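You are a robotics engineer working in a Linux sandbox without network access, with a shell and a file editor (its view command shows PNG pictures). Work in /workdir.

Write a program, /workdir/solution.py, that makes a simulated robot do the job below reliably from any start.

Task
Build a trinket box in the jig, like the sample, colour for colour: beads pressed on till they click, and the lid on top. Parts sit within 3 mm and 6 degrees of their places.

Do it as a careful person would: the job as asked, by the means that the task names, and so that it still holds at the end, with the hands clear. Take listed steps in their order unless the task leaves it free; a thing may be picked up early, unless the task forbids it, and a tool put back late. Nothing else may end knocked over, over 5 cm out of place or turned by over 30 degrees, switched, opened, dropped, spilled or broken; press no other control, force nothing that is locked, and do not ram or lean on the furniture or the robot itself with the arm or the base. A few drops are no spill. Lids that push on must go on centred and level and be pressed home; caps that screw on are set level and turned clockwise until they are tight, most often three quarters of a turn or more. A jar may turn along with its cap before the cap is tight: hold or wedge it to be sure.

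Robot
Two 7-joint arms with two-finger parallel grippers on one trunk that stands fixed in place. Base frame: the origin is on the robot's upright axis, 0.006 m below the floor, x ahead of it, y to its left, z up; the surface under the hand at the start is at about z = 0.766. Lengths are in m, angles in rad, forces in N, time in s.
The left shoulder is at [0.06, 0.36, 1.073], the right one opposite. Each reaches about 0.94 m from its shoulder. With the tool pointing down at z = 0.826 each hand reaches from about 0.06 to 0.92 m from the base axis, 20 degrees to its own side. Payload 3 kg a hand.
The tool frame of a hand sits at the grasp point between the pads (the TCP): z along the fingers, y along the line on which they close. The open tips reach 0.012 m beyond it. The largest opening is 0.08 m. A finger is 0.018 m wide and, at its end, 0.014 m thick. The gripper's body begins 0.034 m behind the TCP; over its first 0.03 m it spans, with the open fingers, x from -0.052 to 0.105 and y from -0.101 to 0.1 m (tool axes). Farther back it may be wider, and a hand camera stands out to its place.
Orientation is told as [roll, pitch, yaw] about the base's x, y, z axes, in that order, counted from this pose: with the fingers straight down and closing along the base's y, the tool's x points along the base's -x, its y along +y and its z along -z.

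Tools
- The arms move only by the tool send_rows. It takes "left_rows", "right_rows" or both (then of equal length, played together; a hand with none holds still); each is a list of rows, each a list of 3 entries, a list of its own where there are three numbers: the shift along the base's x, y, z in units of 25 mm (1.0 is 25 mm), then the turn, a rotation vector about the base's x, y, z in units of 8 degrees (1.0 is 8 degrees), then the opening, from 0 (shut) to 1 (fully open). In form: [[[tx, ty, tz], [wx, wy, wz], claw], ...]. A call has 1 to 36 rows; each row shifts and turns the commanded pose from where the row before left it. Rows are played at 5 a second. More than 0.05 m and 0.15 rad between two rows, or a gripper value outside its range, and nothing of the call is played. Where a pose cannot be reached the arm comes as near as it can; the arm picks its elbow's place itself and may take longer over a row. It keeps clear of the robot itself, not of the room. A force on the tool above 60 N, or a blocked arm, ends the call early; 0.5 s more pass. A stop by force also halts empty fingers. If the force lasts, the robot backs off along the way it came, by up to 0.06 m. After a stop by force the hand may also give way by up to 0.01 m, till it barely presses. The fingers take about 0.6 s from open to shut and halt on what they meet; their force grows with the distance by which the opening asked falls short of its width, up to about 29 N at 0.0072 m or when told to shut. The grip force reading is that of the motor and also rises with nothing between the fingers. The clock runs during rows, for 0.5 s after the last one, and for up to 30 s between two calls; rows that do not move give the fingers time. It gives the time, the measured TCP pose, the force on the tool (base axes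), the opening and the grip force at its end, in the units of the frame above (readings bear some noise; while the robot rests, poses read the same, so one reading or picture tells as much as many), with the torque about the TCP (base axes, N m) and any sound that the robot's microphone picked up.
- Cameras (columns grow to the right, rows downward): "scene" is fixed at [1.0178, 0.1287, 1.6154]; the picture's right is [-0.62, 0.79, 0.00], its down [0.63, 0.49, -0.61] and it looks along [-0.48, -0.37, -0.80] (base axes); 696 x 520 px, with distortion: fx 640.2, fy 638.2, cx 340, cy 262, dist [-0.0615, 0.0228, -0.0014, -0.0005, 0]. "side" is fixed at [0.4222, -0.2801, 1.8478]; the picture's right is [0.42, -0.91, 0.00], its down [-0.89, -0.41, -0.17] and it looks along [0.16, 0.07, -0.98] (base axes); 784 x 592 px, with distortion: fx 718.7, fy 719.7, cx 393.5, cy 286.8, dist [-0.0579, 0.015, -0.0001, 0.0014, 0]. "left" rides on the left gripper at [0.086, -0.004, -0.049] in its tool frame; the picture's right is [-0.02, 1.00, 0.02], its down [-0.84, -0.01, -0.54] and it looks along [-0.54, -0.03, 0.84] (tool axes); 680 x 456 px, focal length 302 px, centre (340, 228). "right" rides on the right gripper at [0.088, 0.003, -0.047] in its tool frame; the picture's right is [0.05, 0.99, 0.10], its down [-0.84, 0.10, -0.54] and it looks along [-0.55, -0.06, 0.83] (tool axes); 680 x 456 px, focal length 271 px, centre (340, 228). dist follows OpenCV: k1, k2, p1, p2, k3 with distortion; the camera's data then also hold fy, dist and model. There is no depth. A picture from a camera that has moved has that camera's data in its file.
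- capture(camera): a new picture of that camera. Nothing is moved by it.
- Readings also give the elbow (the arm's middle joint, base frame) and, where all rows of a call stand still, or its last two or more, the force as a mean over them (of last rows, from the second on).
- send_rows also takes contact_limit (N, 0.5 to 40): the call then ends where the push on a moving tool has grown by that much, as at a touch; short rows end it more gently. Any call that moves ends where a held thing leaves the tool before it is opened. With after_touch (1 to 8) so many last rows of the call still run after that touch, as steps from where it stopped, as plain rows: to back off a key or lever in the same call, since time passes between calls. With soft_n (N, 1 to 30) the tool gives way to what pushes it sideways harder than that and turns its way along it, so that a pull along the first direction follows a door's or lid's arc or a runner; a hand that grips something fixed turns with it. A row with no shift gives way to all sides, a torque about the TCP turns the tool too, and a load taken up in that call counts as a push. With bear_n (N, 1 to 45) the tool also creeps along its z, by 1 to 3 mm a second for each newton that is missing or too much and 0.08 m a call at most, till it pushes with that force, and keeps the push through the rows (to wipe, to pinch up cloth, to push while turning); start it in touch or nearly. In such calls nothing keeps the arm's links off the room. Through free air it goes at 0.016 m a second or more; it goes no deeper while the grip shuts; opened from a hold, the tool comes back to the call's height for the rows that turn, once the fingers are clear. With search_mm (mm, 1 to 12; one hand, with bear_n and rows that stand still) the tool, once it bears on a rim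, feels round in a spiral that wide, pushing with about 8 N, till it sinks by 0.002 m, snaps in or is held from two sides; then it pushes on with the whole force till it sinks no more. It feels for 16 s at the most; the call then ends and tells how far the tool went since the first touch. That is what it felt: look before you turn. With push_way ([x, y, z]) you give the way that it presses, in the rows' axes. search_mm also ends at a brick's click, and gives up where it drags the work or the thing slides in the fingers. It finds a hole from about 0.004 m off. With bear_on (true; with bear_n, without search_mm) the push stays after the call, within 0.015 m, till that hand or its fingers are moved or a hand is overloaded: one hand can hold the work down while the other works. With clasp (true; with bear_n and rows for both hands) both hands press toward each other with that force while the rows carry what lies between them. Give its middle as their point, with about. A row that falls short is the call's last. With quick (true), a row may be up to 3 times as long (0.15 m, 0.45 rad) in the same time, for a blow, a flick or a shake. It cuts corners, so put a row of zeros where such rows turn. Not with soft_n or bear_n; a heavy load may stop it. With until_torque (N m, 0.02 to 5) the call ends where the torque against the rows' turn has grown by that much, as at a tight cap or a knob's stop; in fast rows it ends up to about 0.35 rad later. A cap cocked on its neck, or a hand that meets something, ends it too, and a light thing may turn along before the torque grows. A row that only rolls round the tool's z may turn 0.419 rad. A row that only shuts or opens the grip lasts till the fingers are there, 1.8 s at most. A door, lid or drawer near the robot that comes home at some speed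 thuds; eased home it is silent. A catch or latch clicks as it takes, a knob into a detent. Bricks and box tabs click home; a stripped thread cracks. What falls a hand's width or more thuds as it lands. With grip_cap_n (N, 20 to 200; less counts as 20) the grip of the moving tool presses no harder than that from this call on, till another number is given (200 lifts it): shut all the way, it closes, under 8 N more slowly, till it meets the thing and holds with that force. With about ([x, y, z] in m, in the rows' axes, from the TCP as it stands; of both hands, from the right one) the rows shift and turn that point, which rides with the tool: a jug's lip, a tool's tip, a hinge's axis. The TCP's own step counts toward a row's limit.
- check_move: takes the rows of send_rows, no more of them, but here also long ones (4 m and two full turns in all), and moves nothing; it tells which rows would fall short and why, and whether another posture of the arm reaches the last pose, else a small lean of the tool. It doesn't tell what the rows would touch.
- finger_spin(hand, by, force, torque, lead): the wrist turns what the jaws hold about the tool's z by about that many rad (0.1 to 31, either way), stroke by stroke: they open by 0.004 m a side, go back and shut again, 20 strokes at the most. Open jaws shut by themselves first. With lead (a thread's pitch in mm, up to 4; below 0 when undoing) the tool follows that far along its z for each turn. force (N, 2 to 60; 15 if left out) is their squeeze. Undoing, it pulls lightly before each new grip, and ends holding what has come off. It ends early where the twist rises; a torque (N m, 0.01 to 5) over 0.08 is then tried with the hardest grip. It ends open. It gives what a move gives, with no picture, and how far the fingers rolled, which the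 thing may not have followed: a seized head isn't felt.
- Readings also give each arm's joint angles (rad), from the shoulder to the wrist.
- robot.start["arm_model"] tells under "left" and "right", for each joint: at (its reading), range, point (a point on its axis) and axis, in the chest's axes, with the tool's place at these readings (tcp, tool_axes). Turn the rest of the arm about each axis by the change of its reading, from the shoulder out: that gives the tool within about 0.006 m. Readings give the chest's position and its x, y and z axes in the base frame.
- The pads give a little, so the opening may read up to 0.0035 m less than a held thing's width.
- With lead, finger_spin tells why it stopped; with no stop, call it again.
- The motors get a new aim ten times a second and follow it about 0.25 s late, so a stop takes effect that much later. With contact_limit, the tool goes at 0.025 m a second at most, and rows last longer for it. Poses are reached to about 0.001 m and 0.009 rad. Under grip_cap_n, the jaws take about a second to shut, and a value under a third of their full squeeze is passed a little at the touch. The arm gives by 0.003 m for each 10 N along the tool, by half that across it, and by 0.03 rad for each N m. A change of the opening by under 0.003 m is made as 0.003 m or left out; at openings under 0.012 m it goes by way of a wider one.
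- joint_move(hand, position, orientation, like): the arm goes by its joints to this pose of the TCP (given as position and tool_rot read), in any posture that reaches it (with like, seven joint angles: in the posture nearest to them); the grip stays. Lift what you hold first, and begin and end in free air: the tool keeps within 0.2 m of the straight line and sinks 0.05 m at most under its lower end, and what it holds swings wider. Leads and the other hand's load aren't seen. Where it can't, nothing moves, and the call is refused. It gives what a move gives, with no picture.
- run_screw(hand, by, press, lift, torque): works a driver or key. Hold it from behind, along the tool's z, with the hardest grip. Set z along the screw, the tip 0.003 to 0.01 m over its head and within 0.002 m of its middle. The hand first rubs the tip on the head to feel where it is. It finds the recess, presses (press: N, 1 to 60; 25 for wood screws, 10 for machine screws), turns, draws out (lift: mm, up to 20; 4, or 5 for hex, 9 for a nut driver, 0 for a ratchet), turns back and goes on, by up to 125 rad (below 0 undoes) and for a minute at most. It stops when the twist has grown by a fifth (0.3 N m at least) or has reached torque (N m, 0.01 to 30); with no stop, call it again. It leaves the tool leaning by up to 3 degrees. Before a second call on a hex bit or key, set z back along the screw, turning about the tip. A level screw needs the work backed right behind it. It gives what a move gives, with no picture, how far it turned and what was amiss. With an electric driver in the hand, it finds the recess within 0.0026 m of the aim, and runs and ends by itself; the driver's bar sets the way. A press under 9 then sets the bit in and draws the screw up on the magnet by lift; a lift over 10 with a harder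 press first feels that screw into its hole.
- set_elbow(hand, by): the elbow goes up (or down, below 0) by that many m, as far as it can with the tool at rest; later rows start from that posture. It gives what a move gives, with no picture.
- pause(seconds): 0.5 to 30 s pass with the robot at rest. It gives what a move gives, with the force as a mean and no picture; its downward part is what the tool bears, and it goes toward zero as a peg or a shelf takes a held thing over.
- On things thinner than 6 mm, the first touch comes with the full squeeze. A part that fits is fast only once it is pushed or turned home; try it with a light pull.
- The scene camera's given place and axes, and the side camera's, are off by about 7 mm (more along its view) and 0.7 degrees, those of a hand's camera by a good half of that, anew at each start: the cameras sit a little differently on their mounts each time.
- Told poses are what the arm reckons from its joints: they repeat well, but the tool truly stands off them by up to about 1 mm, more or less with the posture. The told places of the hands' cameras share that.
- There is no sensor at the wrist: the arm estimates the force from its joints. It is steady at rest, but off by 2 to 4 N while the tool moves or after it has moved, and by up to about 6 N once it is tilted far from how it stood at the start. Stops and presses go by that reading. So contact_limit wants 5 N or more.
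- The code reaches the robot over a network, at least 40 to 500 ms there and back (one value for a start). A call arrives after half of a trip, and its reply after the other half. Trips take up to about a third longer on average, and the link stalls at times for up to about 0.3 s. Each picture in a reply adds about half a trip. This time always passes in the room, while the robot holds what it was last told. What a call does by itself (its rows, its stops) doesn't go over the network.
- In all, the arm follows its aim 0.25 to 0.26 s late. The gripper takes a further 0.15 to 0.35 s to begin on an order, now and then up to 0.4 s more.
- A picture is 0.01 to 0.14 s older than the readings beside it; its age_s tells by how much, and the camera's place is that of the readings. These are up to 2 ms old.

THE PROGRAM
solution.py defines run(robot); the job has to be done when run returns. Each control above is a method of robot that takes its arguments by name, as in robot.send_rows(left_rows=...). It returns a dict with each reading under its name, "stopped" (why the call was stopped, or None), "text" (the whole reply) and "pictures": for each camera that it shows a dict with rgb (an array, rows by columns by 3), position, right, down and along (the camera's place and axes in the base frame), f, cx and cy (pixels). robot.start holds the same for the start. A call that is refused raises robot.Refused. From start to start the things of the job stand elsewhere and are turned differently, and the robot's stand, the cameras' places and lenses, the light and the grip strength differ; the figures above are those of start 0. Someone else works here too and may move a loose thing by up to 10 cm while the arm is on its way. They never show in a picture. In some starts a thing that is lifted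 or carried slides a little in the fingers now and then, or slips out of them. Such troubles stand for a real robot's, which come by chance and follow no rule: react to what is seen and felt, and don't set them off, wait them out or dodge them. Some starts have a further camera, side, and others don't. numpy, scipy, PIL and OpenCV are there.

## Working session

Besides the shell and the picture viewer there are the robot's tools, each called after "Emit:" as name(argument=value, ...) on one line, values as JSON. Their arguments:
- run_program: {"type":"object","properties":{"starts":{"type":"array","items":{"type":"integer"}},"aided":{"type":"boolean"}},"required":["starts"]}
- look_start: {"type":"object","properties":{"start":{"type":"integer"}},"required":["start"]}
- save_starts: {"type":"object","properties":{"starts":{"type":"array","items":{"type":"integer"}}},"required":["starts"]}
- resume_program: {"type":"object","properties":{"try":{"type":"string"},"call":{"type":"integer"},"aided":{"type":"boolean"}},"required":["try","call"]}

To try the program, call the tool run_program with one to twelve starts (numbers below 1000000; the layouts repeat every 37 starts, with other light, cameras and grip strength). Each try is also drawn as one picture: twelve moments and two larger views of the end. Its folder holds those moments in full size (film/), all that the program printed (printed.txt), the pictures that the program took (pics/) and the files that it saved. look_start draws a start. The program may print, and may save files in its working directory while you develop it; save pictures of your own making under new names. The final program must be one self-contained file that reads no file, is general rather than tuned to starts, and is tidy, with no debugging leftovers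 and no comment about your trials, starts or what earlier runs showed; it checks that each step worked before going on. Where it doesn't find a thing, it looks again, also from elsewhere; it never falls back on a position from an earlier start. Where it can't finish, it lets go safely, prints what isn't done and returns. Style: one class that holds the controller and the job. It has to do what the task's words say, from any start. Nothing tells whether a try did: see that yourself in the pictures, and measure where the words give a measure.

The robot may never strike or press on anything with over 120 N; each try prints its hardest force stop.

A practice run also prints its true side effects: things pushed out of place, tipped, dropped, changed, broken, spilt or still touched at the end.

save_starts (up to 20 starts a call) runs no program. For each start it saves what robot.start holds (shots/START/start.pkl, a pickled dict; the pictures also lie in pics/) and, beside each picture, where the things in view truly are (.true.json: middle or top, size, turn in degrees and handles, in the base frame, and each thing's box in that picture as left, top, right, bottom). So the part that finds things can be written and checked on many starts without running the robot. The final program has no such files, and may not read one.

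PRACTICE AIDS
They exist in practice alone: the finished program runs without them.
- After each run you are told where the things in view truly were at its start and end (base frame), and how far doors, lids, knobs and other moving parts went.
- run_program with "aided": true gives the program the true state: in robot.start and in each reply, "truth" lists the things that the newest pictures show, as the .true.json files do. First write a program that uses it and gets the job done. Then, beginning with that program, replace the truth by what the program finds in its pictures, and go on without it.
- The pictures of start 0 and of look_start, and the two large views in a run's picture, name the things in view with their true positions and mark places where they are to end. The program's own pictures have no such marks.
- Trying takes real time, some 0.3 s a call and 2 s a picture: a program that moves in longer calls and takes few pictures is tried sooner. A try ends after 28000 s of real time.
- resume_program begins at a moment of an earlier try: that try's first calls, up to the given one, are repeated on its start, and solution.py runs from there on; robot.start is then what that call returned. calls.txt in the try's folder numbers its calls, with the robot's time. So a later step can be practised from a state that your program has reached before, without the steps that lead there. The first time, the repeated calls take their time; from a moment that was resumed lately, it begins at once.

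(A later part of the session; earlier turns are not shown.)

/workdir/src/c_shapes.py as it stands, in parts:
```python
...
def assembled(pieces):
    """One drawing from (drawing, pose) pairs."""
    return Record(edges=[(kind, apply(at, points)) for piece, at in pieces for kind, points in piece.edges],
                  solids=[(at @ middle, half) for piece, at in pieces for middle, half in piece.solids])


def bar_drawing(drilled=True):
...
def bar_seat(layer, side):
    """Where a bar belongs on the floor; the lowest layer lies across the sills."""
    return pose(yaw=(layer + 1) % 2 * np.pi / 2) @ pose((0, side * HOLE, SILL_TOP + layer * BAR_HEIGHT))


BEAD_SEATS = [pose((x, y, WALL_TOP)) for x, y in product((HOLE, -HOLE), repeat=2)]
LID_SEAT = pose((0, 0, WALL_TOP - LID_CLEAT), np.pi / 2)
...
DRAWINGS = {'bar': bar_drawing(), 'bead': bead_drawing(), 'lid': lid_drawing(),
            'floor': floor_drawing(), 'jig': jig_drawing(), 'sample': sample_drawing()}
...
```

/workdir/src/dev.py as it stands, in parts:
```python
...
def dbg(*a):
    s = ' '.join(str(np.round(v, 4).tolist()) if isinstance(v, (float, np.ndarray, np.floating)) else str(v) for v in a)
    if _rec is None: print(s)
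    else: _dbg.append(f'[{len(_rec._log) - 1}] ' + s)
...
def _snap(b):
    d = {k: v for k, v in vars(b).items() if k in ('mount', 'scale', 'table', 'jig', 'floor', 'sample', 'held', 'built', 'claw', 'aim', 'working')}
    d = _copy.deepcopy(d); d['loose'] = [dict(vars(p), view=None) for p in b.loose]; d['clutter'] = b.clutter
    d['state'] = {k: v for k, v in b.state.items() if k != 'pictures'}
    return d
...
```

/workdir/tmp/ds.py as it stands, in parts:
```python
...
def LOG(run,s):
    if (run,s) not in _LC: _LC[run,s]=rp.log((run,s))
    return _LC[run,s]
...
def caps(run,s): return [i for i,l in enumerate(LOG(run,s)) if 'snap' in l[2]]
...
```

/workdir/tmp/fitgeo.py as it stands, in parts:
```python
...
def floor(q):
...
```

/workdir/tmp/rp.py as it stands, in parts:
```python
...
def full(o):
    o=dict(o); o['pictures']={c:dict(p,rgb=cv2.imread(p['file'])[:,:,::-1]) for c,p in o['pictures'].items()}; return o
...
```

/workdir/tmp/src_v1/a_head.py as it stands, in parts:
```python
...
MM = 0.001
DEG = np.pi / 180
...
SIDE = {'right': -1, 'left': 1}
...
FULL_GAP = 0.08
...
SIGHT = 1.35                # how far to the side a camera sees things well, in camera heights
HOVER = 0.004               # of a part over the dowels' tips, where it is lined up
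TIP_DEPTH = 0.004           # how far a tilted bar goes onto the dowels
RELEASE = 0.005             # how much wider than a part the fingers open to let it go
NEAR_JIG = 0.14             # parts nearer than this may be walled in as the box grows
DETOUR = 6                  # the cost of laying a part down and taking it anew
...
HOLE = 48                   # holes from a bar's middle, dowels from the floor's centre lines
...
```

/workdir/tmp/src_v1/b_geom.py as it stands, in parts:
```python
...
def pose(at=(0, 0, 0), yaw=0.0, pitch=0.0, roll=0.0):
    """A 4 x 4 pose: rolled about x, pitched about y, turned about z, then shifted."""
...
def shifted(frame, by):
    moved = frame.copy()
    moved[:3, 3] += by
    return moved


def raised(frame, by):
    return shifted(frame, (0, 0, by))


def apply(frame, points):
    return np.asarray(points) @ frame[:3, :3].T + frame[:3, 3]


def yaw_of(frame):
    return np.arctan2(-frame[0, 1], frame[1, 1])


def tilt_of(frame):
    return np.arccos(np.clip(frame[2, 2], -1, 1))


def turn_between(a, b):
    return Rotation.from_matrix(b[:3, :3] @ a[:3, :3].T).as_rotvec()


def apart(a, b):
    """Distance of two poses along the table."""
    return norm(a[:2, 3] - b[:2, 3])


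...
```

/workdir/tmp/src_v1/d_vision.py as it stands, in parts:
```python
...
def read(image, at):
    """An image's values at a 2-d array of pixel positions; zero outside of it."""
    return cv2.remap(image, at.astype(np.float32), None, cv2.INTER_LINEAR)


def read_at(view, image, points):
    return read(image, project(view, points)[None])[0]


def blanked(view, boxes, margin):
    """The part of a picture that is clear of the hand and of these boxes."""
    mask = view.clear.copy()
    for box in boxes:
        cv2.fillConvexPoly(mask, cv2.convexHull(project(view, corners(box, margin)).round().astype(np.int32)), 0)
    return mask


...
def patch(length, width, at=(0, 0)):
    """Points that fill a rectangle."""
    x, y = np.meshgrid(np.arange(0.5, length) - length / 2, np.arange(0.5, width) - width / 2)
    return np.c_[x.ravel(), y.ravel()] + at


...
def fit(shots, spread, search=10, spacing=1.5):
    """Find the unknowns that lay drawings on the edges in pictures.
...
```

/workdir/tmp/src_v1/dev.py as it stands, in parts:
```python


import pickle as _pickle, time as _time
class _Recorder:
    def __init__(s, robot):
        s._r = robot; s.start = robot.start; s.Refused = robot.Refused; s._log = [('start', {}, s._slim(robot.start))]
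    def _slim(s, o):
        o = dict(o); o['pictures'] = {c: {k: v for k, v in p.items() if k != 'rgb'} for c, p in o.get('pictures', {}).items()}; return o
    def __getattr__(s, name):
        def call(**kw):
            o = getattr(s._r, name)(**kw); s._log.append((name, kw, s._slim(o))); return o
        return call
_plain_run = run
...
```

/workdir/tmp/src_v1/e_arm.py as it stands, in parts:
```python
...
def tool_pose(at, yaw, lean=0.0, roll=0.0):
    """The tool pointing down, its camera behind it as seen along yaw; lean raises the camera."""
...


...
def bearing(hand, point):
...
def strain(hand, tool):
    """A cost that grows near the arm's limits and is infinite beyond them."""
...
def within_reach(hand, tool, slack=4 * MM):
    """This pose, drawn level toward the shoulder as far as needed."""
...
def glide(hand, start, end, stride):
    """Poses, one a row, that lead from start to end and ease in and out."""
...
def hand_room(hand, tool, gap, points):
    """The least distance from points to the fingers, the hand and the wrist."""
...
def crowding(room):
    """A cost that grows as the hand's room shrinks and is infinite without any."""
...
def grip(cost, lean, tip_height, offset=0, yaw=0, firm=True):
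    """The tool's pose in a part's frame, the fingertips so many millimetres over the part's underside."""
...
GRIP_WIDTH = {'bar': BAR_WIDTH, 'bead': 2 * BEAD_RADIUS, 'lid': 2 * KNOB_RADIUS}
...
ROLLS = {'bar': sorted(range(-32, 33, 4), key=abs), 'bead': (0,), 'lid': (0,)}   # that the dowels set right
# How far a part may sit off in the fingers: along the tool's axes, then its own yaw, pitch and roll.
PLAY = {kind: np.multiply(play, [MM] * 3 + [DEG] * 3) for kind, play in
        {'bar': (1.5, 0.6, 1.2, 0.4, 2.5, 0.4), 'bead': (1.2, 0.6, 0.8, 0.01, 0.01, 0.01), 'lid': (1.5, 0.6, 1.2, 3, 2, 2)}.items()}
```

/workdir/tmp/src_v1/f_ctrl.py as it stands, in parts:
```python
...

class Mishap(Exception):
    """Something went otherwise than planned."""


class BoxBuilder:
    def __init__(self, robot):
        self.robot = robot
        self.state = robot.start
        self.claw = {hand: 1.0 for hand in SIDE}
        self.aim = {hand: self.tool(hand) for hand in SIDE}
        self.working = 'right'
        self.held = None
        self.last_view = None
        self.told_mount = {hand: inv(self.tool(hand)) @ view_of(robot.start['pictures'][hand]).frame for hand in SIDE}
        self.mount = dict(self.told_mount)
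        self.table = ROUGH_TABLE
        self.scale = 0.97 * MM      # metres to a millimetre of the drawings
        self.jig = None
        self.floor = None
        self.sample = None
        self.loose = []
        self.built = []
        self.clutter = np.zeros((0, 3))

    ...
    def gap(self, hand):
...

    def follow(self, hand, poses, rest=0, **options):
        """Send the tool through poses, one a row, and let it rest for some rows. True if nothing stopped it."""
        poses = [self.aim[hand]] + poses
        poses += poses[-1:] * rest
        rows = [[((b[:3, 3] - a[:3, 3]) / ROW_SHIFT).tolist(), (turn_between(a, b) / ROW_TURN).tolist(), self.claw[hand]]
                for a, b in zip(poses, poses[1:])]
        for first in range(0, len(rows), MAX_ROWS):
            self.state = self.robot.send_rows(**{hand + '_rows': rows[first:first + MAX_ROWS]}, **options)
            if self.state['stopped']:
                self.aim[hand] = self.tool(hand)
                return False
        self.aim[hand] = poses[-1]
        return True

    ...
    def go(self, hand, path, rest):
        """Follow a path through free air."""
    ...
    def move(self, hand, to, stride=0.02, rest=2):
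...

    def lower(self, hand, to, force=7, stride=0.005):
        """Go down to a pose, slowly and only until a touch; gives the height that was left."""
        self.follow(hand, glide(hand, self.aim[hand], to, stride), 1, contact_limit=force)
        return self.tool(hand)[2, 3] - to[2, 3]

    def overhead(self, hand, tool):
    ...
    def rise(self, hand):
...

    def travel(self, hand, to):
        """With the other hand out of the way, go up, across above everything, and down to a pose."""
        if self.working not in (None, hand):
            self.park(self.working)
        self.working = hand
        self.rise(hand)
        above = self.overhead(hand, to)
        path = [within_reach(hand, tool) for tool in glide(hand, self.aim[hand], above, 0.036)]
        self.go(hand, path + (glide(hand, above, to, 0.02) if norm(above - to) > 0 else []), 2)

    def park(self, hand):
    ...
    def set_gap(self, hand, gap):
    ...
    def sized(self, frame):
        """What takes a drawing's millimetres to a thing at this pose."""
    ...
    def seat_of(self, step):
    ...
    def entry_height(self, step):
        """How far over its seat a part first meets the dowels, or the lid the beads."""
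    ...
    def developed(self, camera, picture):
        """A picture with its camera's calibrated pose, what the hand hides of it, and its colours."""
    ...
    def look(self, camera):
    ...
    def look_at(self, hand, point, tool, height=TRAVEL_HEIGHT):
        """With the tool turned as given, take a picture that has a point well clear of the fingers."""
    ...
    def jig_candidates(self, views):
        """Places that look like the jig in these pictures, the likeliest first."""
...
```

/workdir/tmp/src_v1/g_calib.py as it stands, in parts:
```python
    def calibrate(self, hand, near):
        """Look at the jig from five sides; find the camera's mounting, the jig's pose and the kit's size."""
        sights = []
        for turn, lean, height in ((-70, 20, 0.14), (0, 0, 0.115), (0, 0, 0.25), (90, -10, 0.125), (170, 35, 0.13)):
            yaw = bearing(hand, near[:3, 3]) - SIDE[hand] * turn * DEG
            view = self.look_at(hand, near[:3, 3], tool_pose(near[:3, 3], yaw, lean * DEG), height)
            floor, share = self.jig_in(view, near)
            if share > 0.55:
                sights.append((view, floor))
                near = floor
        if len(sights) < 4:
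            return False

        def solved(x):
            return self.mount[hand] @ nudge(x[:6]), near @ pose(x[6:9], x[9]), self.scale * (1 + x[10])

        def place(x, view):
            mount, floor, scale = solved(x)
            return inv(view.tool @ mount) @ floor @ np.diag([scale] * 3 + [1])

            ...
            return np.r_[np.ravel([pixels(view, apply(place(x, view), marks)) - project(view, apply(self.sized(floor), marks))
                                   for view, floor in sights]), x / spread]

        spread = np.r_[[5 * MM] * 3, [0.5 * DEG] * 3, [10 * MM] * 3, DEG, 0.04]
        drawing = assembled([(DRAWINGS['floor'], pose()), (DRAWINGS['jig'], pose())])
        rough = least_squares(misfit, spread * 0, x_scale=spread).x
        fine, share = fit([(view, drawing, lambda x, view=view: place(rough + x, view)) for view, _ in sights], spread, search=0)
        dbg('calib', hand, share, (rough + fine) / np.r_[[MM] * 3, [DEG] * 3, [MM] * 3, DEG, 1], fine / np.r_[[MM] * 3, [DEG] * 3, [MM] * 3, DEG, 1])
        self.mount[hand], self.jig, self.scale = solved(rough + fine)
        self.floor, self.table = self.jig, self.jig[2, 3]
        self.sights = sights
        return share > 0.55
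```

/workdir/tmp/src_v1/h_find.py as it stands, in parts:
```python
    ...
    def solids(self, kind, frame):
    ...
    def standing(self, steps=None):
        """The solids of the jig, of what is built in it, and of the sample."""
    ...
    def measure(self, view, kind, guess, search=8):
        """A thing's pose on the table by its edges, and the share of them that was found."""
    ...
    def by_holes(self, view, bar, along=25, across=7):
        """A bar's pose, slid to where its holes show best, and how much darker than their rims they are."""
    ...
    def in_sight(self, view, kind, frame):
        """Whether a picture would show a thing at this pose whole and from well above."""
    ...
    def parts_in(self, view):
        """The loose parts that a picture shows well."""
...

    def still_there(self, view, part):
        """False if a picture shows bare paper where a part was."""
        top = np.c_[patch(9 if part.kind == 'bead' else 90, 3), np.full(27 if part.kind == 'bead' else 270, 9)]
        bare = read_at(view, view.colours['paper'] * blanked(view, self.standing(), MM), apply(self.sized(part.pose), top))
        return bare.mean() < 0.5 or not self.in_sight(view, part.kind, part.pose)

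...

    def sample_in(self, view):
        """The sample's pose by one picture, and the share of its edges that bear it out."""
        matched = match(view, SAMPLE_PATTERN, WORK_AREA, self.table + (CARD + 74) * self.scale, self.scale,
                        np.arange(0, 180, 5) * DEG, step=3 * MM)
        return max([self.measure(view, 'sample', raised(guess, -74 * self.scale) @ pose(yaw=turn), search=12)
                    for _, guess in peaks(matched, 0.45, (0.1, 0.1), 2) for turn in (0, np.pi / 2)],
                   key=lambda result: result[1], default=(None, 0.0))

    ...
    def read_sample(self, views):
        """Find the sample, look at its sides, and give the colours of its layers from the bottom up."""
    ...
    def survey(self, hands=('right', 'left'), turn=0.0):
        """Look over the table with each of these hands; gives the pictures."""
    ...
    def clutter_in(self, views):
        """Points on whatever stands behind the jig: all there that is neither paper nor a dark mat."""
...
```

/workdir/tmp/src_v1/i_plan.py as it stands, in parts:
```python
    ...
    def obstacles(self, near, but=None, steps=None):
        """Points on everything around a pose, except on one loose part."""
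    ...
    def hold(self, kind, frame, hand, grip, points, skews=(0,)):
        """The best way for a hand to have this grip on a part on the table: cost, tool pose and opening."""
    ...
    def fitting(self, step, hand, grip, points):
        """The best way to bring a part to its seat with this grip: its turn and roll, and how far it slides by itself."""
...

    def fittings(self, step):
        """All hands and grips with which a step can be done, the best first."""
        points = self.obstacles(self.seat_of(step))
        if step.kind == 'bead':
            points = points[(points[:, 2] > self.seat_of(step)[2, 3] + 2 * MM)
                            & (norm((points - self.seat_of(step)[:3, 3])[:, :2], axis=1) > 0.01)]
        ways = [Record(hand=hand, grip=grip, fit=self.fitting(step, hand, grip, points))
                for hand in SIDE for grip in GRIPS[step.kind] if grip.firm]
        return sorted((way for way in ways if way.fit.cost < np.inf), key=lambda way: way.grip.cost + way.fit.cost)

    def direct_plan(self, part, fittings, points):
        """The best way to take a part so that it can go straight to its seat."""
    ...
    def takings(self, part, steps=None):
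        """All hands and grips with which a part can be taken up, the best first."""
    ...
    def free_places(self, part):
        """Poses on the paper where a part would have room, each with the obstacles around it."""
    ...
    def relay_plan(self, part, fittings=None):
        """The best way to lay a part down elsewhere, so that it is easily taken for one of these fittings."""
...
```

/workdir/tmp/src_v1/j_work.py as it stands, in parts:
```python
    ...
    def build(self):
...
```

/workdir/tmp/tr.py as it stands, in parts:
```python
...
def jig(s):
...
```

View /workdir/tmp/m.png

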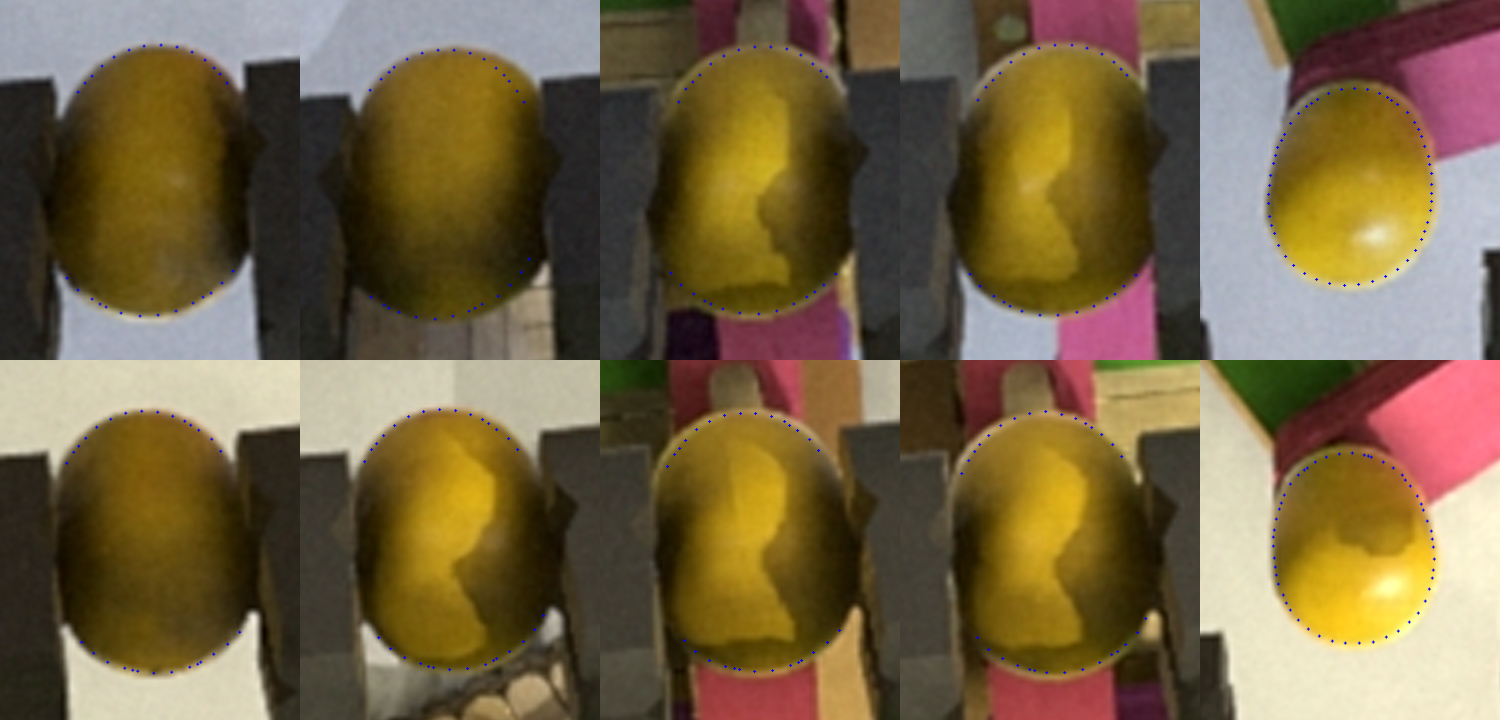

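```bash
cd /workdir && sed -i 's/profile = \[(6.8, 0).*/profile = [(6.9, 0), (8.1, 2.6), (8.7, 5.5), (8.9, 8.5), (8.7, 12), (8, 14.6), (6.1, 16.8), (2.5, 17.9)]/' src/c_shapes.py && cat > tmp/resume.py <<'E'
# resume.py run start snapcall body.py : dev solution that takes the builder's state from a snapshot and runs body(b)
from ds import *
import base64,zlib,subprocess
run,s,i=map(int,sys.argv[1:4]); L=LOG(run,s); d=dict(L[i][2]['snap']); d.pop('state')
d['told_mount']=BoxBuilder(Record(start=rp.full(L[0][2]))).told_mount
open('/workdir/tmp/_res.py','w').write(f'''
import base64,zlib
def _plain_run(robot):
    b=BoxBuilder(Record(start=dict(robot.start,pictures={{h:robot.capture(camera=h)['pictures'][h] for h in SIDE}}))); b.robot=robot
    d=_pickle.loads(zlib.decompress(base64.b64decode({base64.b64encode(zlib.compress(pickle.dumps(d)))!r}))); d['loose']=[Record(**p) for p in d['loose']]
    vars(b).update(d); body(b)
'''+open(sys.argv[4]).read())
subprocess.run(['/workdir/build.sh','src/dev.py','tmp/_res.py'])
E
sed -n 222,232p runs/009_start1/calls.txt | cut -c1-150; cat tmp/rp.py; cat > tmp/b1.py <<'E'
def body(b):
    hand=b.working; step=Record(kind='bead',seat=BEAD_SEATS[0]); b.set_gap(hand,0)
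    centre=apply(b.sized(b.seat_of(step)),(0,0,10))
    ways=[tool_pose(centre,yaw_of(b.aim[hand])+t*DEG,l*DEG)@pose((0,0,-0.012-8*b.scale)) for l in (0,10,20,30) for t in (0,30,-30)]
    tool=[w for w in ways if strain(hand,raised(w,0.02))<1][0]; dbg(hand,np.degrees(np.pi-tilt_of(tool)),np.degrees(yaw_of(tool)))
    b.move(hand,raised(tool,0.015)); b.move(hand,raised(tool,0.006)); f0=np.array(b.state[hand+'_ft_force']); b.look(hand)
    for k in range(16):
        off=(b.tool(hand)-tool)[:3,3]
        b.follow(hand,[shifted(b.aim[hand],(-off[0],-off[1],-3*MM))],1)
        f=np.array(b.state[hand+'_ft_force'])-f0
        print(k,((b.tool(hand)-tool)[:3,3]*1000).round(1),((b.aim[hand]-tool)[:3,3]*1000).round(1),(turn_between(tool,b.tool(hand))/DEG).round(1),f.round(0),b.gap(hand),b.state['stopped'],b.state.get('heard'))
        if f[2]>47: break
    b.look(hand)
    b.move(hand,raised(tool,0.02),0.008); b.look(hand); print(b.state['stopped'])
E
cd tmp && python3 resume.py 9 1 226 b1.py
```

```text
222 697.9 s capture
223 699.8 s send_rows
224 701.7 s send_rows
225 703.5 s send_rows
226 703.9 s capture
227 705.9 s send_rows
228 707.8 s send_rows
229 709.1 s send_rows
230 710.3 s send_rows
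231 711.6 s send_rows
232 712.9 s send_rows
import pickle,glob,cv2,sys,numpy as np
sys.path.insert(0,'/workdir')
def rdir(n): return f'/workdir/runs/{int(n[0]):03d}_start{n[1]}'
def log(n):
    d=rdir(n); L=pickle.load(open(d+'/log.pkl','rb')); F={c:sorted(glob.glob(d+f'/pics/*_{c}.png'),key=lambda f:int(f.split('/')[-1].split('_')[0])) for c in('left','right','scene','side')}
    for name,kw,o in L:
        for c,p in o['pictures'].items(): p['file']=F[c].pop(0) if F[c] else None
    return L
def full(o):
    o=dict(o); o['pictures']={c:dict(p,rgb=cv2.imread(p['file'])[:,:,::-1]) for c,p in o['pictures'].items()}; return o
class End(BaseException): pass
class Replay:
    class Refused(Exception): pass
    def __init__(s,n,stop=None): s.L=log(n); s.i=0; s.start=full(s.L[0][2]); s.stop=stop or len(s.L)-1; s.layout=int(rdir(n).split('start')[1])%37
    def __getattr__(s,name):
        def call(**kw):
            if s.i>=s.stop: raise End()
            if name=='capture':
                while s.L[s.i+1][0]!='capture': s.i+=1
            elif s.L[s.i+1][0]=='capture': return [l for l in s.L[:s.i+1] if l[0]!='capture'][-1][2]
            s.i+=1; return full(s.L[s.i][2])
        return call
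```

Emit:
resume_program(try="009_start1", call=226)

```text
start 1: the program ran to its end; ended at 731 s after 21 calls; force stops 0; side effects: none; picture: runs/010_start1/film.png
truly, at the start (base frame, m): purple drilled bar middle [0.748, -0.034, 0.756], turned -12.0 degrees; purple drilled bar middle [0.737, -0.511, 0.756], turned -59.0 degrees; plain drilled bar middle [0.563, -0.375, 0.756], turned -170.0 degrees; plain drilled bar middle [0.601, -0.014, 0.756], turned 14.0 degrees; green drilled bar middle [0.748, -0.093, 0.756], turned -15.0 degrees; green drilled bar middle [0.576, -0.171, 0.756], turned 79.0 degrees; pink drilled bar middle [0.628, 0.024, 0.756], turned 14.0 degrees; pink drilled bar middle [0.639, -0.325, 0.756], turned 176.0 degrees; knobbed stick lid middle [0.606, -0.499, 0.764], turned -142.0 degrees; corner bead middle [0.664, -0.101, 0.758], turned 85.0 degrees; corner bead middle [0.661, -0.28, 0.758], turned -165.0 degrees; corner bead middle [0.545, -0.25, 0.758], turned -132.0 degrees; corner bead middle [0.549, -0.138, 0.758], turned -171.0 degrees; dowelled stick floor middle [0.708, -0.196, 0.786], turned -96.0 degrees; sample trinket box middle [0.707, 0.149, 0.795], turned -99.0 degrees; cotton rag middle [0.745, 0.391, 0.751], its own corners [[0.601, 0.527, 0.752], [0.607, 0.267, 0.752], [0.872, 0.266, 0.751], [0.867, 0.525, 0.752]], 100% lying open
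truly, at the end (base frame, m): purple drilled bar middle [0.752, -0.2, 0.773], turned 84.0 degrees; purple drilled bar middle [0.662, -0.19, 0.773], turned -96.0 degrees; plain drilled bar middle [0.702, -0.24, 0.784], turned 174.0 degrees; plain drilled bar middle [0.712, -0.15, 0.784], turned 174.0 degrees; green drilled bar middle [0.752, -0.201, 0.796], turned -96.0 degrees; green drilled bar middle [0.663, -0.19, 0.796], turned 84.0 degrees; pink drilled bar middle [0.703, -0.24, 0.807], turned -7.0 degrees; pink drilled bar middle [0.713, -0.15, 0.807], turned -7.0 degrees; knobbed stick lid middle [0.606, -0.499, 0.764], turned -142.0 degrees; corner bead middle [0.664, -0.101, 0.758], turned 85.0 degrees; corner bead middle [0.758, -0.155, 0.821], turned -21.0 degrees; corner bead middle [0.545, -0.25, 0.758], turned -132.0 degrees; corner bead middle [0.549, -0.138, 0.758], turned -171.0 degrees; dowelled stick floor middle [0.707, -0.195, 0.786], turned -97.0 degrees; pen stand with a star middle [0.89, -0.213, 0.791], turned -72.0 degrees; braided stick pot middle [1.005, -0.16, 0.871], turned -105.0 degrees
0 [-0.3 -0.6  2.9] [-0.2 -0.1  3. ] [-0.1 -0.1  0.1] [3. 2. 1.] 0.0 None None
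1 [0.6 0.2 1.4] [ 0.1  0.4 -0. ] [-0.1 -0.1  0.1] [-1.  0.  5.] 0.0 None None
2 [0.3 0.3 1.2] [-0.5  0.2 -3. ] [-0.1 -0.3  0.1] [-0.  0.  8.] 0.0 None None
3 [0.6 0.2 1. ] [-0.8 -0.1 -6. ] [-0.  -0.3  0.1] [-3.  1. 13.] 0.0 None None
4 [0.5 0.3 0.9] [-1.4 -0.3 -9. ] [ 0.1 -0.6  0.1] [-1.  0. 18.] 0.0 None None
5 [0.4 0.3 0.1] [ -1.9  -0.6 -12. ] [ 0.1 -0.6  0.1] [-4. -3. 20.] 0.0 None snap
6 [0.3 0.3 0. ] [ -2.4  -0.9 -15. ] [ 0.1 -0.7  0.1] [-4. -2. 24.] 0.0 None None
7 [ 0.4  0.3 -0.1] [ -2.7  -1.2 -18. ] [ 0.2 -0.8  0.1] [-6. -2. 29.] 0.0 None None
8 [ 0.7  0.2 -0.1] [ -3.1  -1.5 -21. ] [ 0.2 -1.   0.2] [-6. -2. 33.] 0.0 None None
9 [ 0.8  0.3 -0.1] [ -3.8  -1.7 -24. ] [ 0.2 -1.2  0.1] [-7. -3. 38.] 0.0 None None
10 [ 0.7  0.3 -0.2] [ -4.6  -2.  -27. ] [ 0.3 -1.2  0.2] [-7. -2. 43.] 0.0 None None
11 [ 0.6  0.3 -0.3] [ -5.3  -2.3 -30. ] [ 0.4 -1.4  0.2] [-8. -2. 47.] 0.0 None None
None
real 48 cpu 0
```

```bash
cd /workdir
python3 - <<'E'
import re
p='src/f_ctrl.py'; s=open(p).read()
s=s.replace("""        self.held = None
        self.last_view""","""        self.held = None
        self.clicked = False
        self.last_view""")
s=s.replace("""        self.jig = None
        self.floor = None
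""","""        self.jig = None
        self.jig_for = {}           # the jig's pose as each arm reckons it
        self.floor = None
""")
s=s.replace("""**options)
            if self.state['stopped']:""","""**options)
            self.clicked |= any(sound in str(self.state.get('heard')) for sound in ('snap', 'click'))
            if self.state['stopped']:""")
s=s.replace("""        self.follow(hand, glide(hand, self.aim[hand], to, stride), 1, contact_limit=force)
        return self.tool(hand)[2, 3] - to[2, 3]
""","""        way = self.aim[hand][:3, 3] - to[:3, 3]
        free = self.follow(hand, glide(hand, self.aim[hand], to, stride), 1, contact_limit=TOUCH)
        left = self.tool(hand)[2, 3] - to[2, 3]
        if not free:
            self.aim[hand] = shifted(to, way * np.clip(left / max(way[2], MM), 0, 1))
        return left
""").replace("def lower(self, hand, to, force=7, stride=0.005)","def lower(self, hand, to, stride=5 * MM)")
s=s.replace("""    def travel(self, hand, to):
        \"\"\"With the other hand out of the way, go up, across above everything, and down to a pose.\"\"\"
        if self.working not in (None, hand):
            self.park(self.working)
        self.working = hand
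        self.rise(hand)
        above = self.overhead(hand, to)
        path = [within_reach(hand, tool) for tool in glide(hand, self.aim[hand], above, 0.036)]
        self.go(hand, path + (glide(hand, above, to, 0.02) if norm(above - to) > 0 else []), 2)
""","""    def change_to(self, hand):
        \"\"\"Park the other hand, and place the jig by this arm's reckoning.\"\"\"
        if self.working not in (None, hand):
            self.park(self.working)
        self.working = hand
        if hand in self.jig_for:
            self.floor = self.jig_for[hand] @ inv(self.jig) @ self.floor
            self.jig, self.table = self.jig_for[hand], self.jig_for[hand][2, 3]

    def travel(self, hand, to, via=()):
        \"\"\"Go up, across above everything, and down to a pose.\"\"\"
        self.change_to(hand)
        self.rise(hand)
        stops = [self.aim[hand]] + [self.overhead(hand, tool) for tool in (*via, to)]
        path = [within_reach(hand, tool) for a, b in zip(stops, stops[1:]) for tool in glide(hand, a, b, 0.036)]
        self.go(hand, path + (glide(hand, stops[-1], to, 0.02) if norm(stops[-1] - to) > 0 else []), 2)
""")
open(p,'w').write(s)
p='src/g_calib.py'; s=open(p).read()
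s=s.replace("""        self.mount[hand], self.jig, self.scale = solved(rough + fine)
        self.floor, self.table = self.jig, self.jig[2, 3]
        self.sights = sights
        return share > 0.55
""","""        if share > 0.55:
            self.mount[hand], self.jig, self.scale = solved(rough + fine)
            self.jig_for[hand], self.floor, self.table = self.jig, self.jig, self.jig[2, 3]
        return share > 0.55
""")
open(p,'w').write(s)
p='src/a_head.py'; s=open(p).read()
s=s.replace("HOVER = 0.004 ","TOUCH = 7                   # newtons that end a guarded move\nPRESS = 50                  # newtons on a bead at the most\nHOVER = 0.004 ")
s=s.replace("RELEASE = 0.005 ","FEELERS = ((0, 0), (0, 0), (1.3, 0), (-1.3, 0), (0, 1.3), (0, -1.3))   # millimetres aside at which a part is tried on\nRELEASE = 0.005 ")
open(p,'w').write(s)
p='src/e_arm.py'; s=open(p).read()
s=s.replace("'bead': (1.2, 0.6, 0.8, 0.01, 0.01, 0.01)","'bead': (1.2, 0.6, 0.4, 0.01, 0.01, 0.01)")
s=s.replace("# How far a part may sit off in the fingers: along the tool's axes, then its own yaw, pitch and roll.","# How far a part may sit off in the fingers: along its own axes, then in yaw, pitch and roll.")
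open(p,'w').write(s)
p='src/h_find.py'; s=open(p).read()
a=s.index("    def still_there"); b=s.index("    def sample_in")
s=s[:a]+'''    def is_gone(self, view, part):
        """Whether a picture shows bare paper where a part was."""
        middle = patch(9 if part.kind == 'bead' else 100, 3)
        points = apply(self.sized(part.pose), np.c_[middle, np.full(len(middle), 9)])
        seen = read_at(view, blanked(view, self.standing(), MM), points)
        return seen.mean() > 0.3 and read_at(view, view.colours['paper'], points) @ seen > 0.25 * seen.sum()

    def notice(self, view):
        """Bring the list of loose parts up to date with a picture."""
        found = self.parts_in(view)
        kept = [part for part in self.loose if not (self.in_sight(view, part.kind, part.pose) and self.is_gone(view, part))
                and not any(apart(part.pose, new.pose) < 0.013 for new in found)]
        self.loose = found + kept

'''+s[b:]
open(p,'w').write(s)
p='src/i_plan.py'; s=open(p).read()
s=s.replace('''    def fittings(self, step):
        """All hands and grips with which a step can be done, the best first."""
        points = self.obstacles(self.seat_of(step))
        if step.kind == 'bead':
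            points = points[(points[:, 2] > self.seat_of(step)[2, 3] + 2 * MM)
                            & (norm((points - self.seat_of(step)[:3, 3])[:, :2], axis=1) > 0.01)]
''','''    def around_seat(self, step):
        """The obstacles around a seat; a bead's own dowel is none."""
        seat = self.seat_of(step)
        points = self.obstacles(seat)
        if step.kind == 'bead':
            local = apply(inv(seat), points)
            points = points[(local[:, 2] > 2 * MM) & (norm(local[:, :2], axis=1) > 0.01)]
        return points

    def fittings(self, step):
        """All hands and grips with which a step can be done, the best first."""
        points = self.around_seat(step)
''')
open(p,'w').write(s)
E
cat > src/j_work.py <<'E'

    # ------------------------------------------------------------ handling parts

    def reach_for(self, hand, part, tool, opening):
        """Bring the open fingers down around a part, making sure on the way that it is still there."""
        self.claw[hand] = opening / FULL_GAP
        self.travel(hand, raised(tool, 0.09))
        if self.lower(hand, raised(tool, 0.03)) > 3 * MM or self.is_gone(self.look(hand), part):
            raise Mishap(f'the {part.kind} is not as it was')
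        if self.lower(hand, tool) > 3 * MM or apart(self.tool(hand), tool) > 4 * MM:
            raise Mishap(f'something was in the way to the {part.kind}')

    def take(self, plan):
        """Take a part and lift it."""
        hand, part = plan.hand, plan.part
        self.reach_for(hand, part, plan.take.tool, plan.take.opening)
        self.set_gap(hand, 0)
        dbg('gap', self.gap(hand), 'tool err', (self.tool(hand) - plan.take.tool)[:3, 3] * 1000)
        if not -5 * MM < self.gap(hand) - GRIP_WIDTH[part.kind] * self.scale < MM:
            self.set_gap(hand, plan.take.opening)
            raise Mishap(f'the fingers missed the {part.kind}')
        self.held = Record(hand=hand, kind=part.kind, colour=part.colour, pose=inv(self.tool(hand)) @ plan.take.part)
        self.loose = [other for other in self.loose if other is not part]
        self.rise(hand)
        self.check_grip(self.look(hand), unsure=True)

    def let_go(self, opening):
        hand, self.held = self.held.hand, None
        self.set_gap(hand, opening)
        self.rise(hand)

    def grip_in(self, view, guess, play):
        """The held part's pose in the tool's frame by its edges, and the share of them that was found."""
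        kind, to_camera = self.held.kind, inv(self.mount[self.held.hand])
        x, share = fit([(view, DRAWINGS[kind], lambda x: to_camera @ self.sized(guess @ pose(x[:3], *x[3:])))],
                       PLAY[kind] * play, search=10 * play, spacing=0.7 if kind == 'bead' else 1.5)
        return guess @ pose(x[:3], *x[3:]), share

    def check_grip(self, view, unsure=False):
        """Measure how the held part sits between the fingers; what it hides is then left out of the picture."""
        held = self.held
        if self.gap(held.hand) < 5 * MM:
            raise Mishap(f'the {held.kind} slipped out')
        at, share = self.grip_in(view, held.pose, 1)
        if unsure or share < 0.7:
            guesses = [(held.pose, 3)]
            if held.kind == 'bar':
                guesses.append((inv(view.tool) @ self.by_holes(view, view.tool @ at, 20, 1)[0], 1))
            other, better = max((self.grip_in(view, *guess) for guess in guesses), key=lambda result: result[1])
            if better > share + 0.04:
                at, share = other, better
        change = inv(held.pose) @ at
        dbg('in hand', round(share, 2), (change[:3, 3] * 1000).round(2), (Rotation.from_matrix(change[:3, :3]).as_rotvec() / DEG).round(2))
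        if share > 0.55:
            held.pose = at
        view.in_front += [(middle, half + 2 * MM) for middle, half in self.solids(held.kind, inv(self.mount[held.hand]) @ held.pose)]

    def check_floor(self, view):
        """Measure where the floor lies in the jig."""
        drawing = assembled([(DRAWINGS['floor'], pose())] + [(bar_drawing(drilled=False) if step.kind == 'bar'
                                                              else DRAWINGS[step.kind], step.seat) for step in self.built])
        guess = raised(self.floor, self.table - self.floor[2, 3])
        x, share = fit([(view, drawing, lambda x: inv(view.frame) @ self.sized(guess @ pose(x[:3], x[3])))],
                       [1.2 * MM, 1.2 * MM, 0.4 * MM, 0.7 * DEG], search=8)
        dbg('floor', round(share, 2), (x[:3] * 1000).round(2), round(x[3] / DEG, 2))
        if share > 0.4:
            self.floor = guess @ pose(x[:3], x[3])

    def check_both(self):
        view = self.look(self.held.hand)
        self.check_grip(view)
        self.check_floor(view)

    def put_down(self, put):
        """Lay the held part on the table."""
        held = self.held
        self.travel(held.hand, raised(put.part, 0.09) @ inv(held.pose))
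        self.check_grip(self.look(held.hand))
        left = self.lower(held.hand, put.part @ inv(held.pose))
        if left > 6 * MM:
            raise Mishap(f'something lies where the {held.kind} was to go')
        self.loose.append(Record(kind=held.kind, colour=held.colour, pose=put.part, upright=True, view=None))
        self.let_go(put.opening)

    # ------------------------------------------------------------ fitting parts

    def tool_over(self, step, way, height, aside=(0, 0)):
        """The tool's pose that has the held part at a height over its seat."""
        return self.seat_of(step) @ pose((*np.multiply(aside, MM), height)) @ way.tilt @ inv(self.held.pose)

    def height_over(self, step):
        """How far the held part, at its higher end, is over its seat."""
        reach = 0 if step.kind == 'bead' else HOLE * self.scale
        ends = apply(self.tool(self.held.hand) @ self.held.pose, [(-reach, 0, 0), (reach, 0, 0)])
        return ends[:, 2].max() - self.seat_of(step)[2, 3]

    def refitted(self, step, plan):
        """The planned way to the seat, or a new one if the part sits otherwise in the fingers."""
        tool = inv(self.held.pose)
        if norm((tool - plan.grip.tool)[:3, 3]) < 3 * MM and norm(turn_between(tool, plan.grip.tool)) < 3 * DEG:
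            return plan.fit
        way = self.fitting(step, plan.hand, Record(tool=tool), self.around_seat(step))
        dbg('refit', way.cost, plan.fit.cost)
        if way.cost > plan.fit.cost + DETOUR:
            raise Mishap(f'the {step.kind} sits badly in the fingers')
        return way

    def round_the_box(self, hand, to):
        """Poses that lead a bead to its corner outside of the walls, so that it cannot fall into the box."""
        start, end = (complex(*(tool - self.floor)[:2, 3]) for tool in (self.aim[hand], to))
        sweep, straight = np.angle(end / start), glide(hand, self.aim[hand], to, 0.01)
        count = int(abs(sweep) / (50 * DEG))
        spots = [(share, 0.11 * np.exp(1j * (np.angle(start) + share * sweep))) for share in np.arange(1, count + 1) / (count + 0.7)]
        return [shifted(tool, (spot.real, spot.imag, 0) + (self.floor - tool)[:3, 3])
                for share, spot in spots for tool in [straight[int(share * len(straight))]]]

    def try_on(self, step, plan, aside):
        """Line the held part up over its seat and lower it as far as the hand goes along. True if it went on."""
        hand, entry = plan.hand, self.entry_height(step)
        for _ in range(3):
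            way = self.refitted(step, plan)
            self.move(hand, self.tool_over(step, way, entry + HOVER), 8 * MM, rest=3)
            self.check_both()
            dbg('hover off', ((self.tool(hand) - self.tool_over(step, way, entry + HOVER))[:3, 3] * 1000).round(2))
            if apart(self.tool(hand), self.tool_over(step, way, 0)) < 1.2 * MM:
                break
        depth = TIP_DEPTH if way.rolled else 2 * TIP_DEPTH
        self.move(hand, self.tool_over(step, way, entry + HOVER / 2, aside), rest=1)
        self.lower(hand, self.tool_over(step, way, entry - depth, aside), 2 * MM)
        self.check_grip(self.look(hand))
        dbg('entered', round((self.height_over(step) - entry + depth) * 1000, 1), self.state[hand + '_ft_force'], bool(self.state['stopped']))
        if self.height_over(step) > entry - depth / 2 + MM / 2:
            return False
        if not way.rolled:
            self.lower(hand, raised(self.aim[hand], (way.slide or -2 * MM) - self.height_over(step)))
            dbg('lowered', round(self.height_over(step) * 1000, 1), way.slide, self.state[hand + '_ft_force'], bool(self.state['stopped']))
        return step.kind != 'lid' or self.height_over(step) < 2.5 * MM

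    def install(self, step, plan):
        """Bring the held part to its seat, let it go, and make sure that it sits there."""
        hand, entry = plan.hand, self.entry_height(step)
        above = self.tool_over(step, self.refitted(step, plan), entry + 0.025)
        self.travel(hand, above, self.round_the_box(hand, above) if step.kind == 'bead' else ())
        self.check_both()
        self.clicked = False
        for aside in FEELERS:
            if self.try_on(step, plan, aside):
                break
            self.move(hand, raised(self.aim[hand], max(0, entry - self.height_over(step)) + 0.012), 8 * MM)
            self.check_both()
        else:
            raise Mishap(f'the {step.kind} would not go on')
        self.let_go(GRIP_WIDTH[step.kind] * self.scale + RELEASE)
        if not self.is_seated(hand, step):
            raise Mishap(f'the {step.kind} is not in its place')
        if step.kind == 'bead' and not (self.clicked or self.press(step) or self.press(step)):
            self.faults.append('a bead was pressed but did not click')

    def is_seated(self, hand, step):
        """Look, from another side too if need be, whether a part lies in its place."""
        self.claw[hand] = 1.0
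        ahead = bearing(hand, self.floor[:3, 3])
        for yaw in (yaw_of(self.aim[hand]), ahead + 60 * DEG, ahead - 60 * DEG):
            middle = (self.floor[:3, 3] + self.seat_of(step)[:3, 3]) / 2 + (0, 0, 0.02)
            view = self.look_at(hand, middle, tool_pose(middle, yaw, 12 * DEG), 0.155)
            self.check_floor(view)
            view.in_front += [(inv(view.frame) @ frame, half) for frame, half in self.standing()]
            seat = self.seat_of(step)
            at, share = self.measure(view, step.kind, raised(seat, 1.5 * MM) if step.kind == 'bead' else seat, search=6)
            dbg('seated', round(share, 2), ((inv(seat) @ at)[:3, 3] * 1000).round(1), round(yaw_of(inv(seat) @ at) / DEG, 1))
            if share > 0.45 and apart(at, seat) < 2.6 * MM:
                return True
        return False

    def press(self, step):
        """Press on a bead with the shut fingertips, harder and harder, until it clicks. True if it did."""
        middle, points = apply(self.sized(self.seat_of(step)), (0, 0, 10)), self.around_seat(step)

        def effort(hand, tool):
            turn = norm(turn_between(self.aim[hand], tool)) if hand == self.working else 10
            return (strain(hand, raised(tool, 0.02)) + crowding(hand_room(hand, tool, 0, points))
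                    + 10 * (np.pi - tilt_of(tool)) + 0.3 * turn)

        hand, tool = min(((hand, tool_pose(middle, yaw * DEG, lean * DEG) @ pose((0, 0, -0.012 - 8 * self.scale)))
                          for hand, yaw, lean in product(SIDE, range(0, 360, 15), range(-20, 31, 5))), key=lambda way: effort(*way))
        self.claw[hand] = 0.0
        self.travel(hand, raised(tool, 0.02))
        self.move(hand, raised(tool, 6 * MM), 8 * MM)
        unloaded = self.state[hand + '_ft_force'][2]
        for _ in range(18):
            off = (self.tool(hand) - tool)[:3, 3]
            dbg('press', (off * 1000).round(1), self.state[hand + '_ft_force'], self.clicked, hand, round(180 - tilt_of(tool) / DEG))
            if self.clicked or self.state[hand + '_ft_force'][2] - unloaded > PRESS or off[2] < -4 * MM:
                break
            self.follow(hand, [shifted(self.aim[hand], (-off[0], -off[1], -3 * MM))], 1)
        self.move(hand, raised(tool, 0.012), 8 * MM, rest=0)
        self.rise(hand)
        if off[2] < -4 * MM:
            raise Mishap('the bead is not on its dowel')
        return self.clicked
E
cat > src/m_job.py <<'E'

    # ------------------------------------------------------------ the job

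    def plan_for(self, step, fittings):
        """What to do next for a step: take a part to its seat, or first lay one where it can be taken."""
        walls = [wall for wall in self.steps if wall.kind == 'bar']
        for part in self.loose:
            if apart(part.pose, self.jig) < NEAR_JIG and step.kind == 'bar' and not self.takings(part, walls):
                plan = self.relay_plan(part)
                if plan.cost < np.inf:
                    return plan
        parts = [part for part in self.loose if alike(part, step) and part.upright]
        plans = [self.direct_plan(part, fittings, self.obstacles(part.pose, part)) for part in parts]
        if all(plan.cost > DETOUR for plan in plans):
            plans += [self.relay_plan(part, fittings) for part in parts]
        return min((plan for plan in plans if plan.cost < np.inf), default=None,
                   key=lambda plan: plan.cost + 10 * apart(plan.part.pose, self.seat_of(step)) - 2 * (plan.part.view is self.last_view))

    def work_on(self, step):
        """Do the next thing that a step needs. True when its part is in place."""
        plan = self.plan_for(step, self.fittings(step))
        if plan is None:
            raise Mishap(f'no {name_of(step)} can be taken')
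        dbg('plan', step.kind, step.colour, len(self.built), plan.part.kind, plan.hand, plan.grip.name, round(plan.cost, 1), plan.part.pose[:2, 3], 'direct' if plan.fit else 'relay', plan.fit and plan.fit.rolled)
        if plan.part.view is not self.last_view or plan.hand != self.working:
            self.claw[plan.hand] = 1.0
            point = plan.part.pose[:3, 3]
            self.notice(self.look_at(plan.hand, point, tool_pose(point, yaw_of(plan.take.tool), 18 * DEG)))
            plan.part.view = self.last_view
            return False
        self.take(plan)
        if plan.fit is None:
            self.put_down(plan.put)
            return False
        self.install(step, plan)
        return True

    def recover(self):
        """After a mishap: get the hand free, and look where everything is now."""
        hand = self.working
        if self.held and self.gap(hand) < 5 * MM:
            self.held = None
        self.rise(hand)
        if self.held:
            self.put_down(self.spare_place())
        self.claw[hand] = 1.0
        self.survey(sorted(SIDE, key=lambda other: other != hand))

    def do_step(self, step):
        mishaps, upset = 0, False
        for _ in range(30):
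            try:
                if upset:
                    self.recover()
                    upset = False
                if self.work_on(step):
                    return True
            except Mishap as mishap:
                print(f'Part {len(self.built) + 1}: {str(mishap)[:90]}.')
                dbg('MISHAP', mishap)
                mishaps, upset = mishaps + 1, True
                if mishaps > 2:
                    break
        return False

    def build(self):
        near = self.jig_candidates([self.developed(*item) for item in self.robot.start['pictures'].items()])[0]
        self.calibrate('left', near)
        views = self.survey(['left'])
        order = self.read_sample(views)
        self.calibrate('right', self.jig)
        views += self.survey(['right'])
        self.clutter = self.clutter_in(views)
        dbg(order, [(p.kind, p.colour) for p in self.loose])
        self.steps = [Record(kind='bar', colour=colour, seat=bar_seat(layer, side))
                      for layer, colour in enumerate(order) for side in (-1, 1)]
        self.steps += [Record(kind='bead', colour=None, seat=seat) for seat in BEAD_SEATS]
        self.steps += [Record(kind='lid', colour=None, seat=LID_SEAT)]
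        for step in self.steps:
            if not self.do_step(step):
                print('not done', len(self.built))
                break
            self.built.append(step)
        print(self.faults)
        for hand in SIDE:
            self.park(hand)


def run(robot):
    BoxBuilder(robot).build()
E
python3 - <<'E'
p='/workdir/src/f_ctrl.py'; s=open(p).read()
s=s.replace("        self.built = []\n","        self.steps = []\n        self.built = []\n        self.faults = []\n")
s=s.replace('''class Mishap(Exception):''','''def alike(a, b):
    return (a.kind, a.colour) == (b.kind, b.colour)


def name_of(part):
    return f'{part.colour} {part.kind}' if part.colour else part.kind


class Mishap(Exception):''')
open(p,'w').write(s)
p='/workdir/src/i_plan.py'; s=open(p).read()
s+='''
    def spare_place(self):
        """The best way to lay the held part on the table."""
        held = self.held
        part = Record(kind=held.kind, pose=self.tool(held.hand) @ held.pose)
        best = Record(cost=np.inf)
        for moved, points in self.free_places(part):
            put = self.hold(held.kind, moved.pose, held.hand, Record(tool=inv(held.pose)), points)
            put.cost += 10 * (apart(moved.pose, self.jig) < NEAR_JIG)
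            best = min(best, put, key=lambda way: way.cost)
            if best.cost < 1:
                break
        if best.cost == np.inf:
            raise Mishap(f'there is no room to lay the {held.kind} down')
        return best
'''
open(p,'w').write(s)
E
sed -i "s/'held', 'built', 'claw'/'held', 'built', 'steps', 'jig_for', 'claw'/" src/dev.py
./build.sh src/dev.py && cd tmp && cat > t14.py <<'E'
from ds import *
S.dbg=lambda *a: print(*a[1:],end=' | ') if a[0]=='seated' else None
for s in (22,1):
    L=LOG(9,s); C=caps(9,s)
    for i,j in zip(C,C[1:]+[None]):
        sn=L[i][2]['snap']
        if j is None or len(L[j][2]['snap']['built'])>len(sn['built']):
            step=L[j][2]['snap']['built'][-1] if j else Record(kind='lid',seat=LID_SEAT)
            print(s,i,step.kind,end=' ')
            steps=L[C[-1]][2]['snap']['built']+[Record(kind='lid',seat=LID_SEAT)]
            for k in (0,1):
                b,v=at(9,s,i); n=len(b.built)+k
                if n>12: continue
                b.built=steps[:n]; cnt=[0]
                def la(*a):
                    cnt[0]+=1
                    if cnt[0]>1: raise rp.End
                    return v
                b.look_at=la
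                try: b.is_seated(b.working,steps[n])
                except rp.End: pass
            print()
E
python3 t14.py
```

```text
22 60 bar 0.92 [ 0.2 -0.4  0. ] -0.0 | 0.46 [ 0.2 -3.  -0. ] 0.1 | 
22 78 bar 0.88 [-0.2  0.1 -0. ] 0.0 | 0.57 [-1.3 -0.3  0. ] -0.1 | 
22 96 bar 0.71 [-0.2  0.1 -0. ] -0.0 | 0.36 [-0.3  2.4  0. ] -1.6 | 
22 114 bar 0.88 [ 0.2 -0.3  0. ] 0.2 | 0.25 [-0.8 -2.1  0. ] 0.4 | 
22 132 bar 0.89 [-0.2 -0.6 -0. ] -0.0 | 0.33 [-1.6 -2.7 -0. ] -0.1 | 
22 150 bar 0.94 [-0.1 -0.  -0. ] 0.1 | 0.44 [-2.3 -0.3  0. ] -0.1 | 
22 168 bar 0.82 [-0.1  0.1 -0. ] -0.3 | 0.32 [ 0.  -3.6 -0. ] 0.2 | 
22 186 bar 0.92 [-0.7  0.4  0. ] 0.0 | 0.17 [2.7 0.6 1.5] -0.0 | 
22 220 bead 0.91 [-0.8 -0.7  1.5] -0.1 | 0.29 [-3.4 -1.7  1.5] -0.1 | 
22 254 bead 0.94 [-1.   0.3  1.5] 0.2 | 0.24 [-0.4 -1.3  1.5] 0.1 | 
22 292 bead 0.7 [-0.5 -0.1  1.5] 0.2 | 0.38 [0.7 2.  1.5] -0.0 | 
22 330 bead 0.69 [-0.1  0.2  1.6] -0.0 | 0.25 [ 2.6  1.3 -0. ] 0.1 | 
22 348 lid 0.41 [-0.1 -0.1 -0.1] 0.2 | 
1 81 bar 0.93 [-0.1 -0.   0. ] -0.0 | 0.48 [-1.2 -3.3 -0. ] 0.1 | 
1 99 bar 0.84 [ 0.   0.1 -0. ] 0.2 | 0.53 [-1.9  0.  -0. ] 0.1 | 
1 117 bar 0.79 [-0.2 -0.1  0. ] -0.1 | 0.39 [ 1.7 -2.7 -0. ] 0.4 | 
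1 135 bar 0.87 [0.  0.1 0.1] 0.0 | 0.24 [-1.  -2.8  0. ] 0.4 | 
1 153 bar 0.89 [-0.2 -0.1 -0.1] 0.1 | 0.39 [-1.3 -2.9  0. ] 0.1 | 
1 171 bar 0.91 [-0.3 -0.6 -0. ] 0.2 | 0.38 [-1.7  1.5 -0. ] 0.2 | 
1 189 bar 0.81 [ 0.1 -0.1  0.2] -0.3 | 0.3 [ 0.3 -3.1 -0. ] 0.4 | 
1 209 bar 0.9 [-0.3  0.4  0.2] -0.1 | 0.15 [2.7 1.7 1.5] -0.0 | 
1 243 bead 0.88 [0.3 0.3 1.5] 0.0 | 0.32 [-3.4 -1.6  1.5] 0.0 | 
1 279 bead 0.93 [-0.2 -0.2  1.5] -0.1 | 0.23 [ 0.  -1.   1.5] 0.1 | 
1 313 bead 0.83 [-0.6  0.2  1.5] 0.0 | 0.38 [0.8 1.7 1.5] 0.1 | 
1 347 bead 0.66 [-0.6 -0.   1.5] -0.2 | 0.24 [ 3.1 -0.1 -0. ] -0.0 | 
1 365 lid 0.43 [ 0.7  0.5 -0. ] 0.4 | 
```

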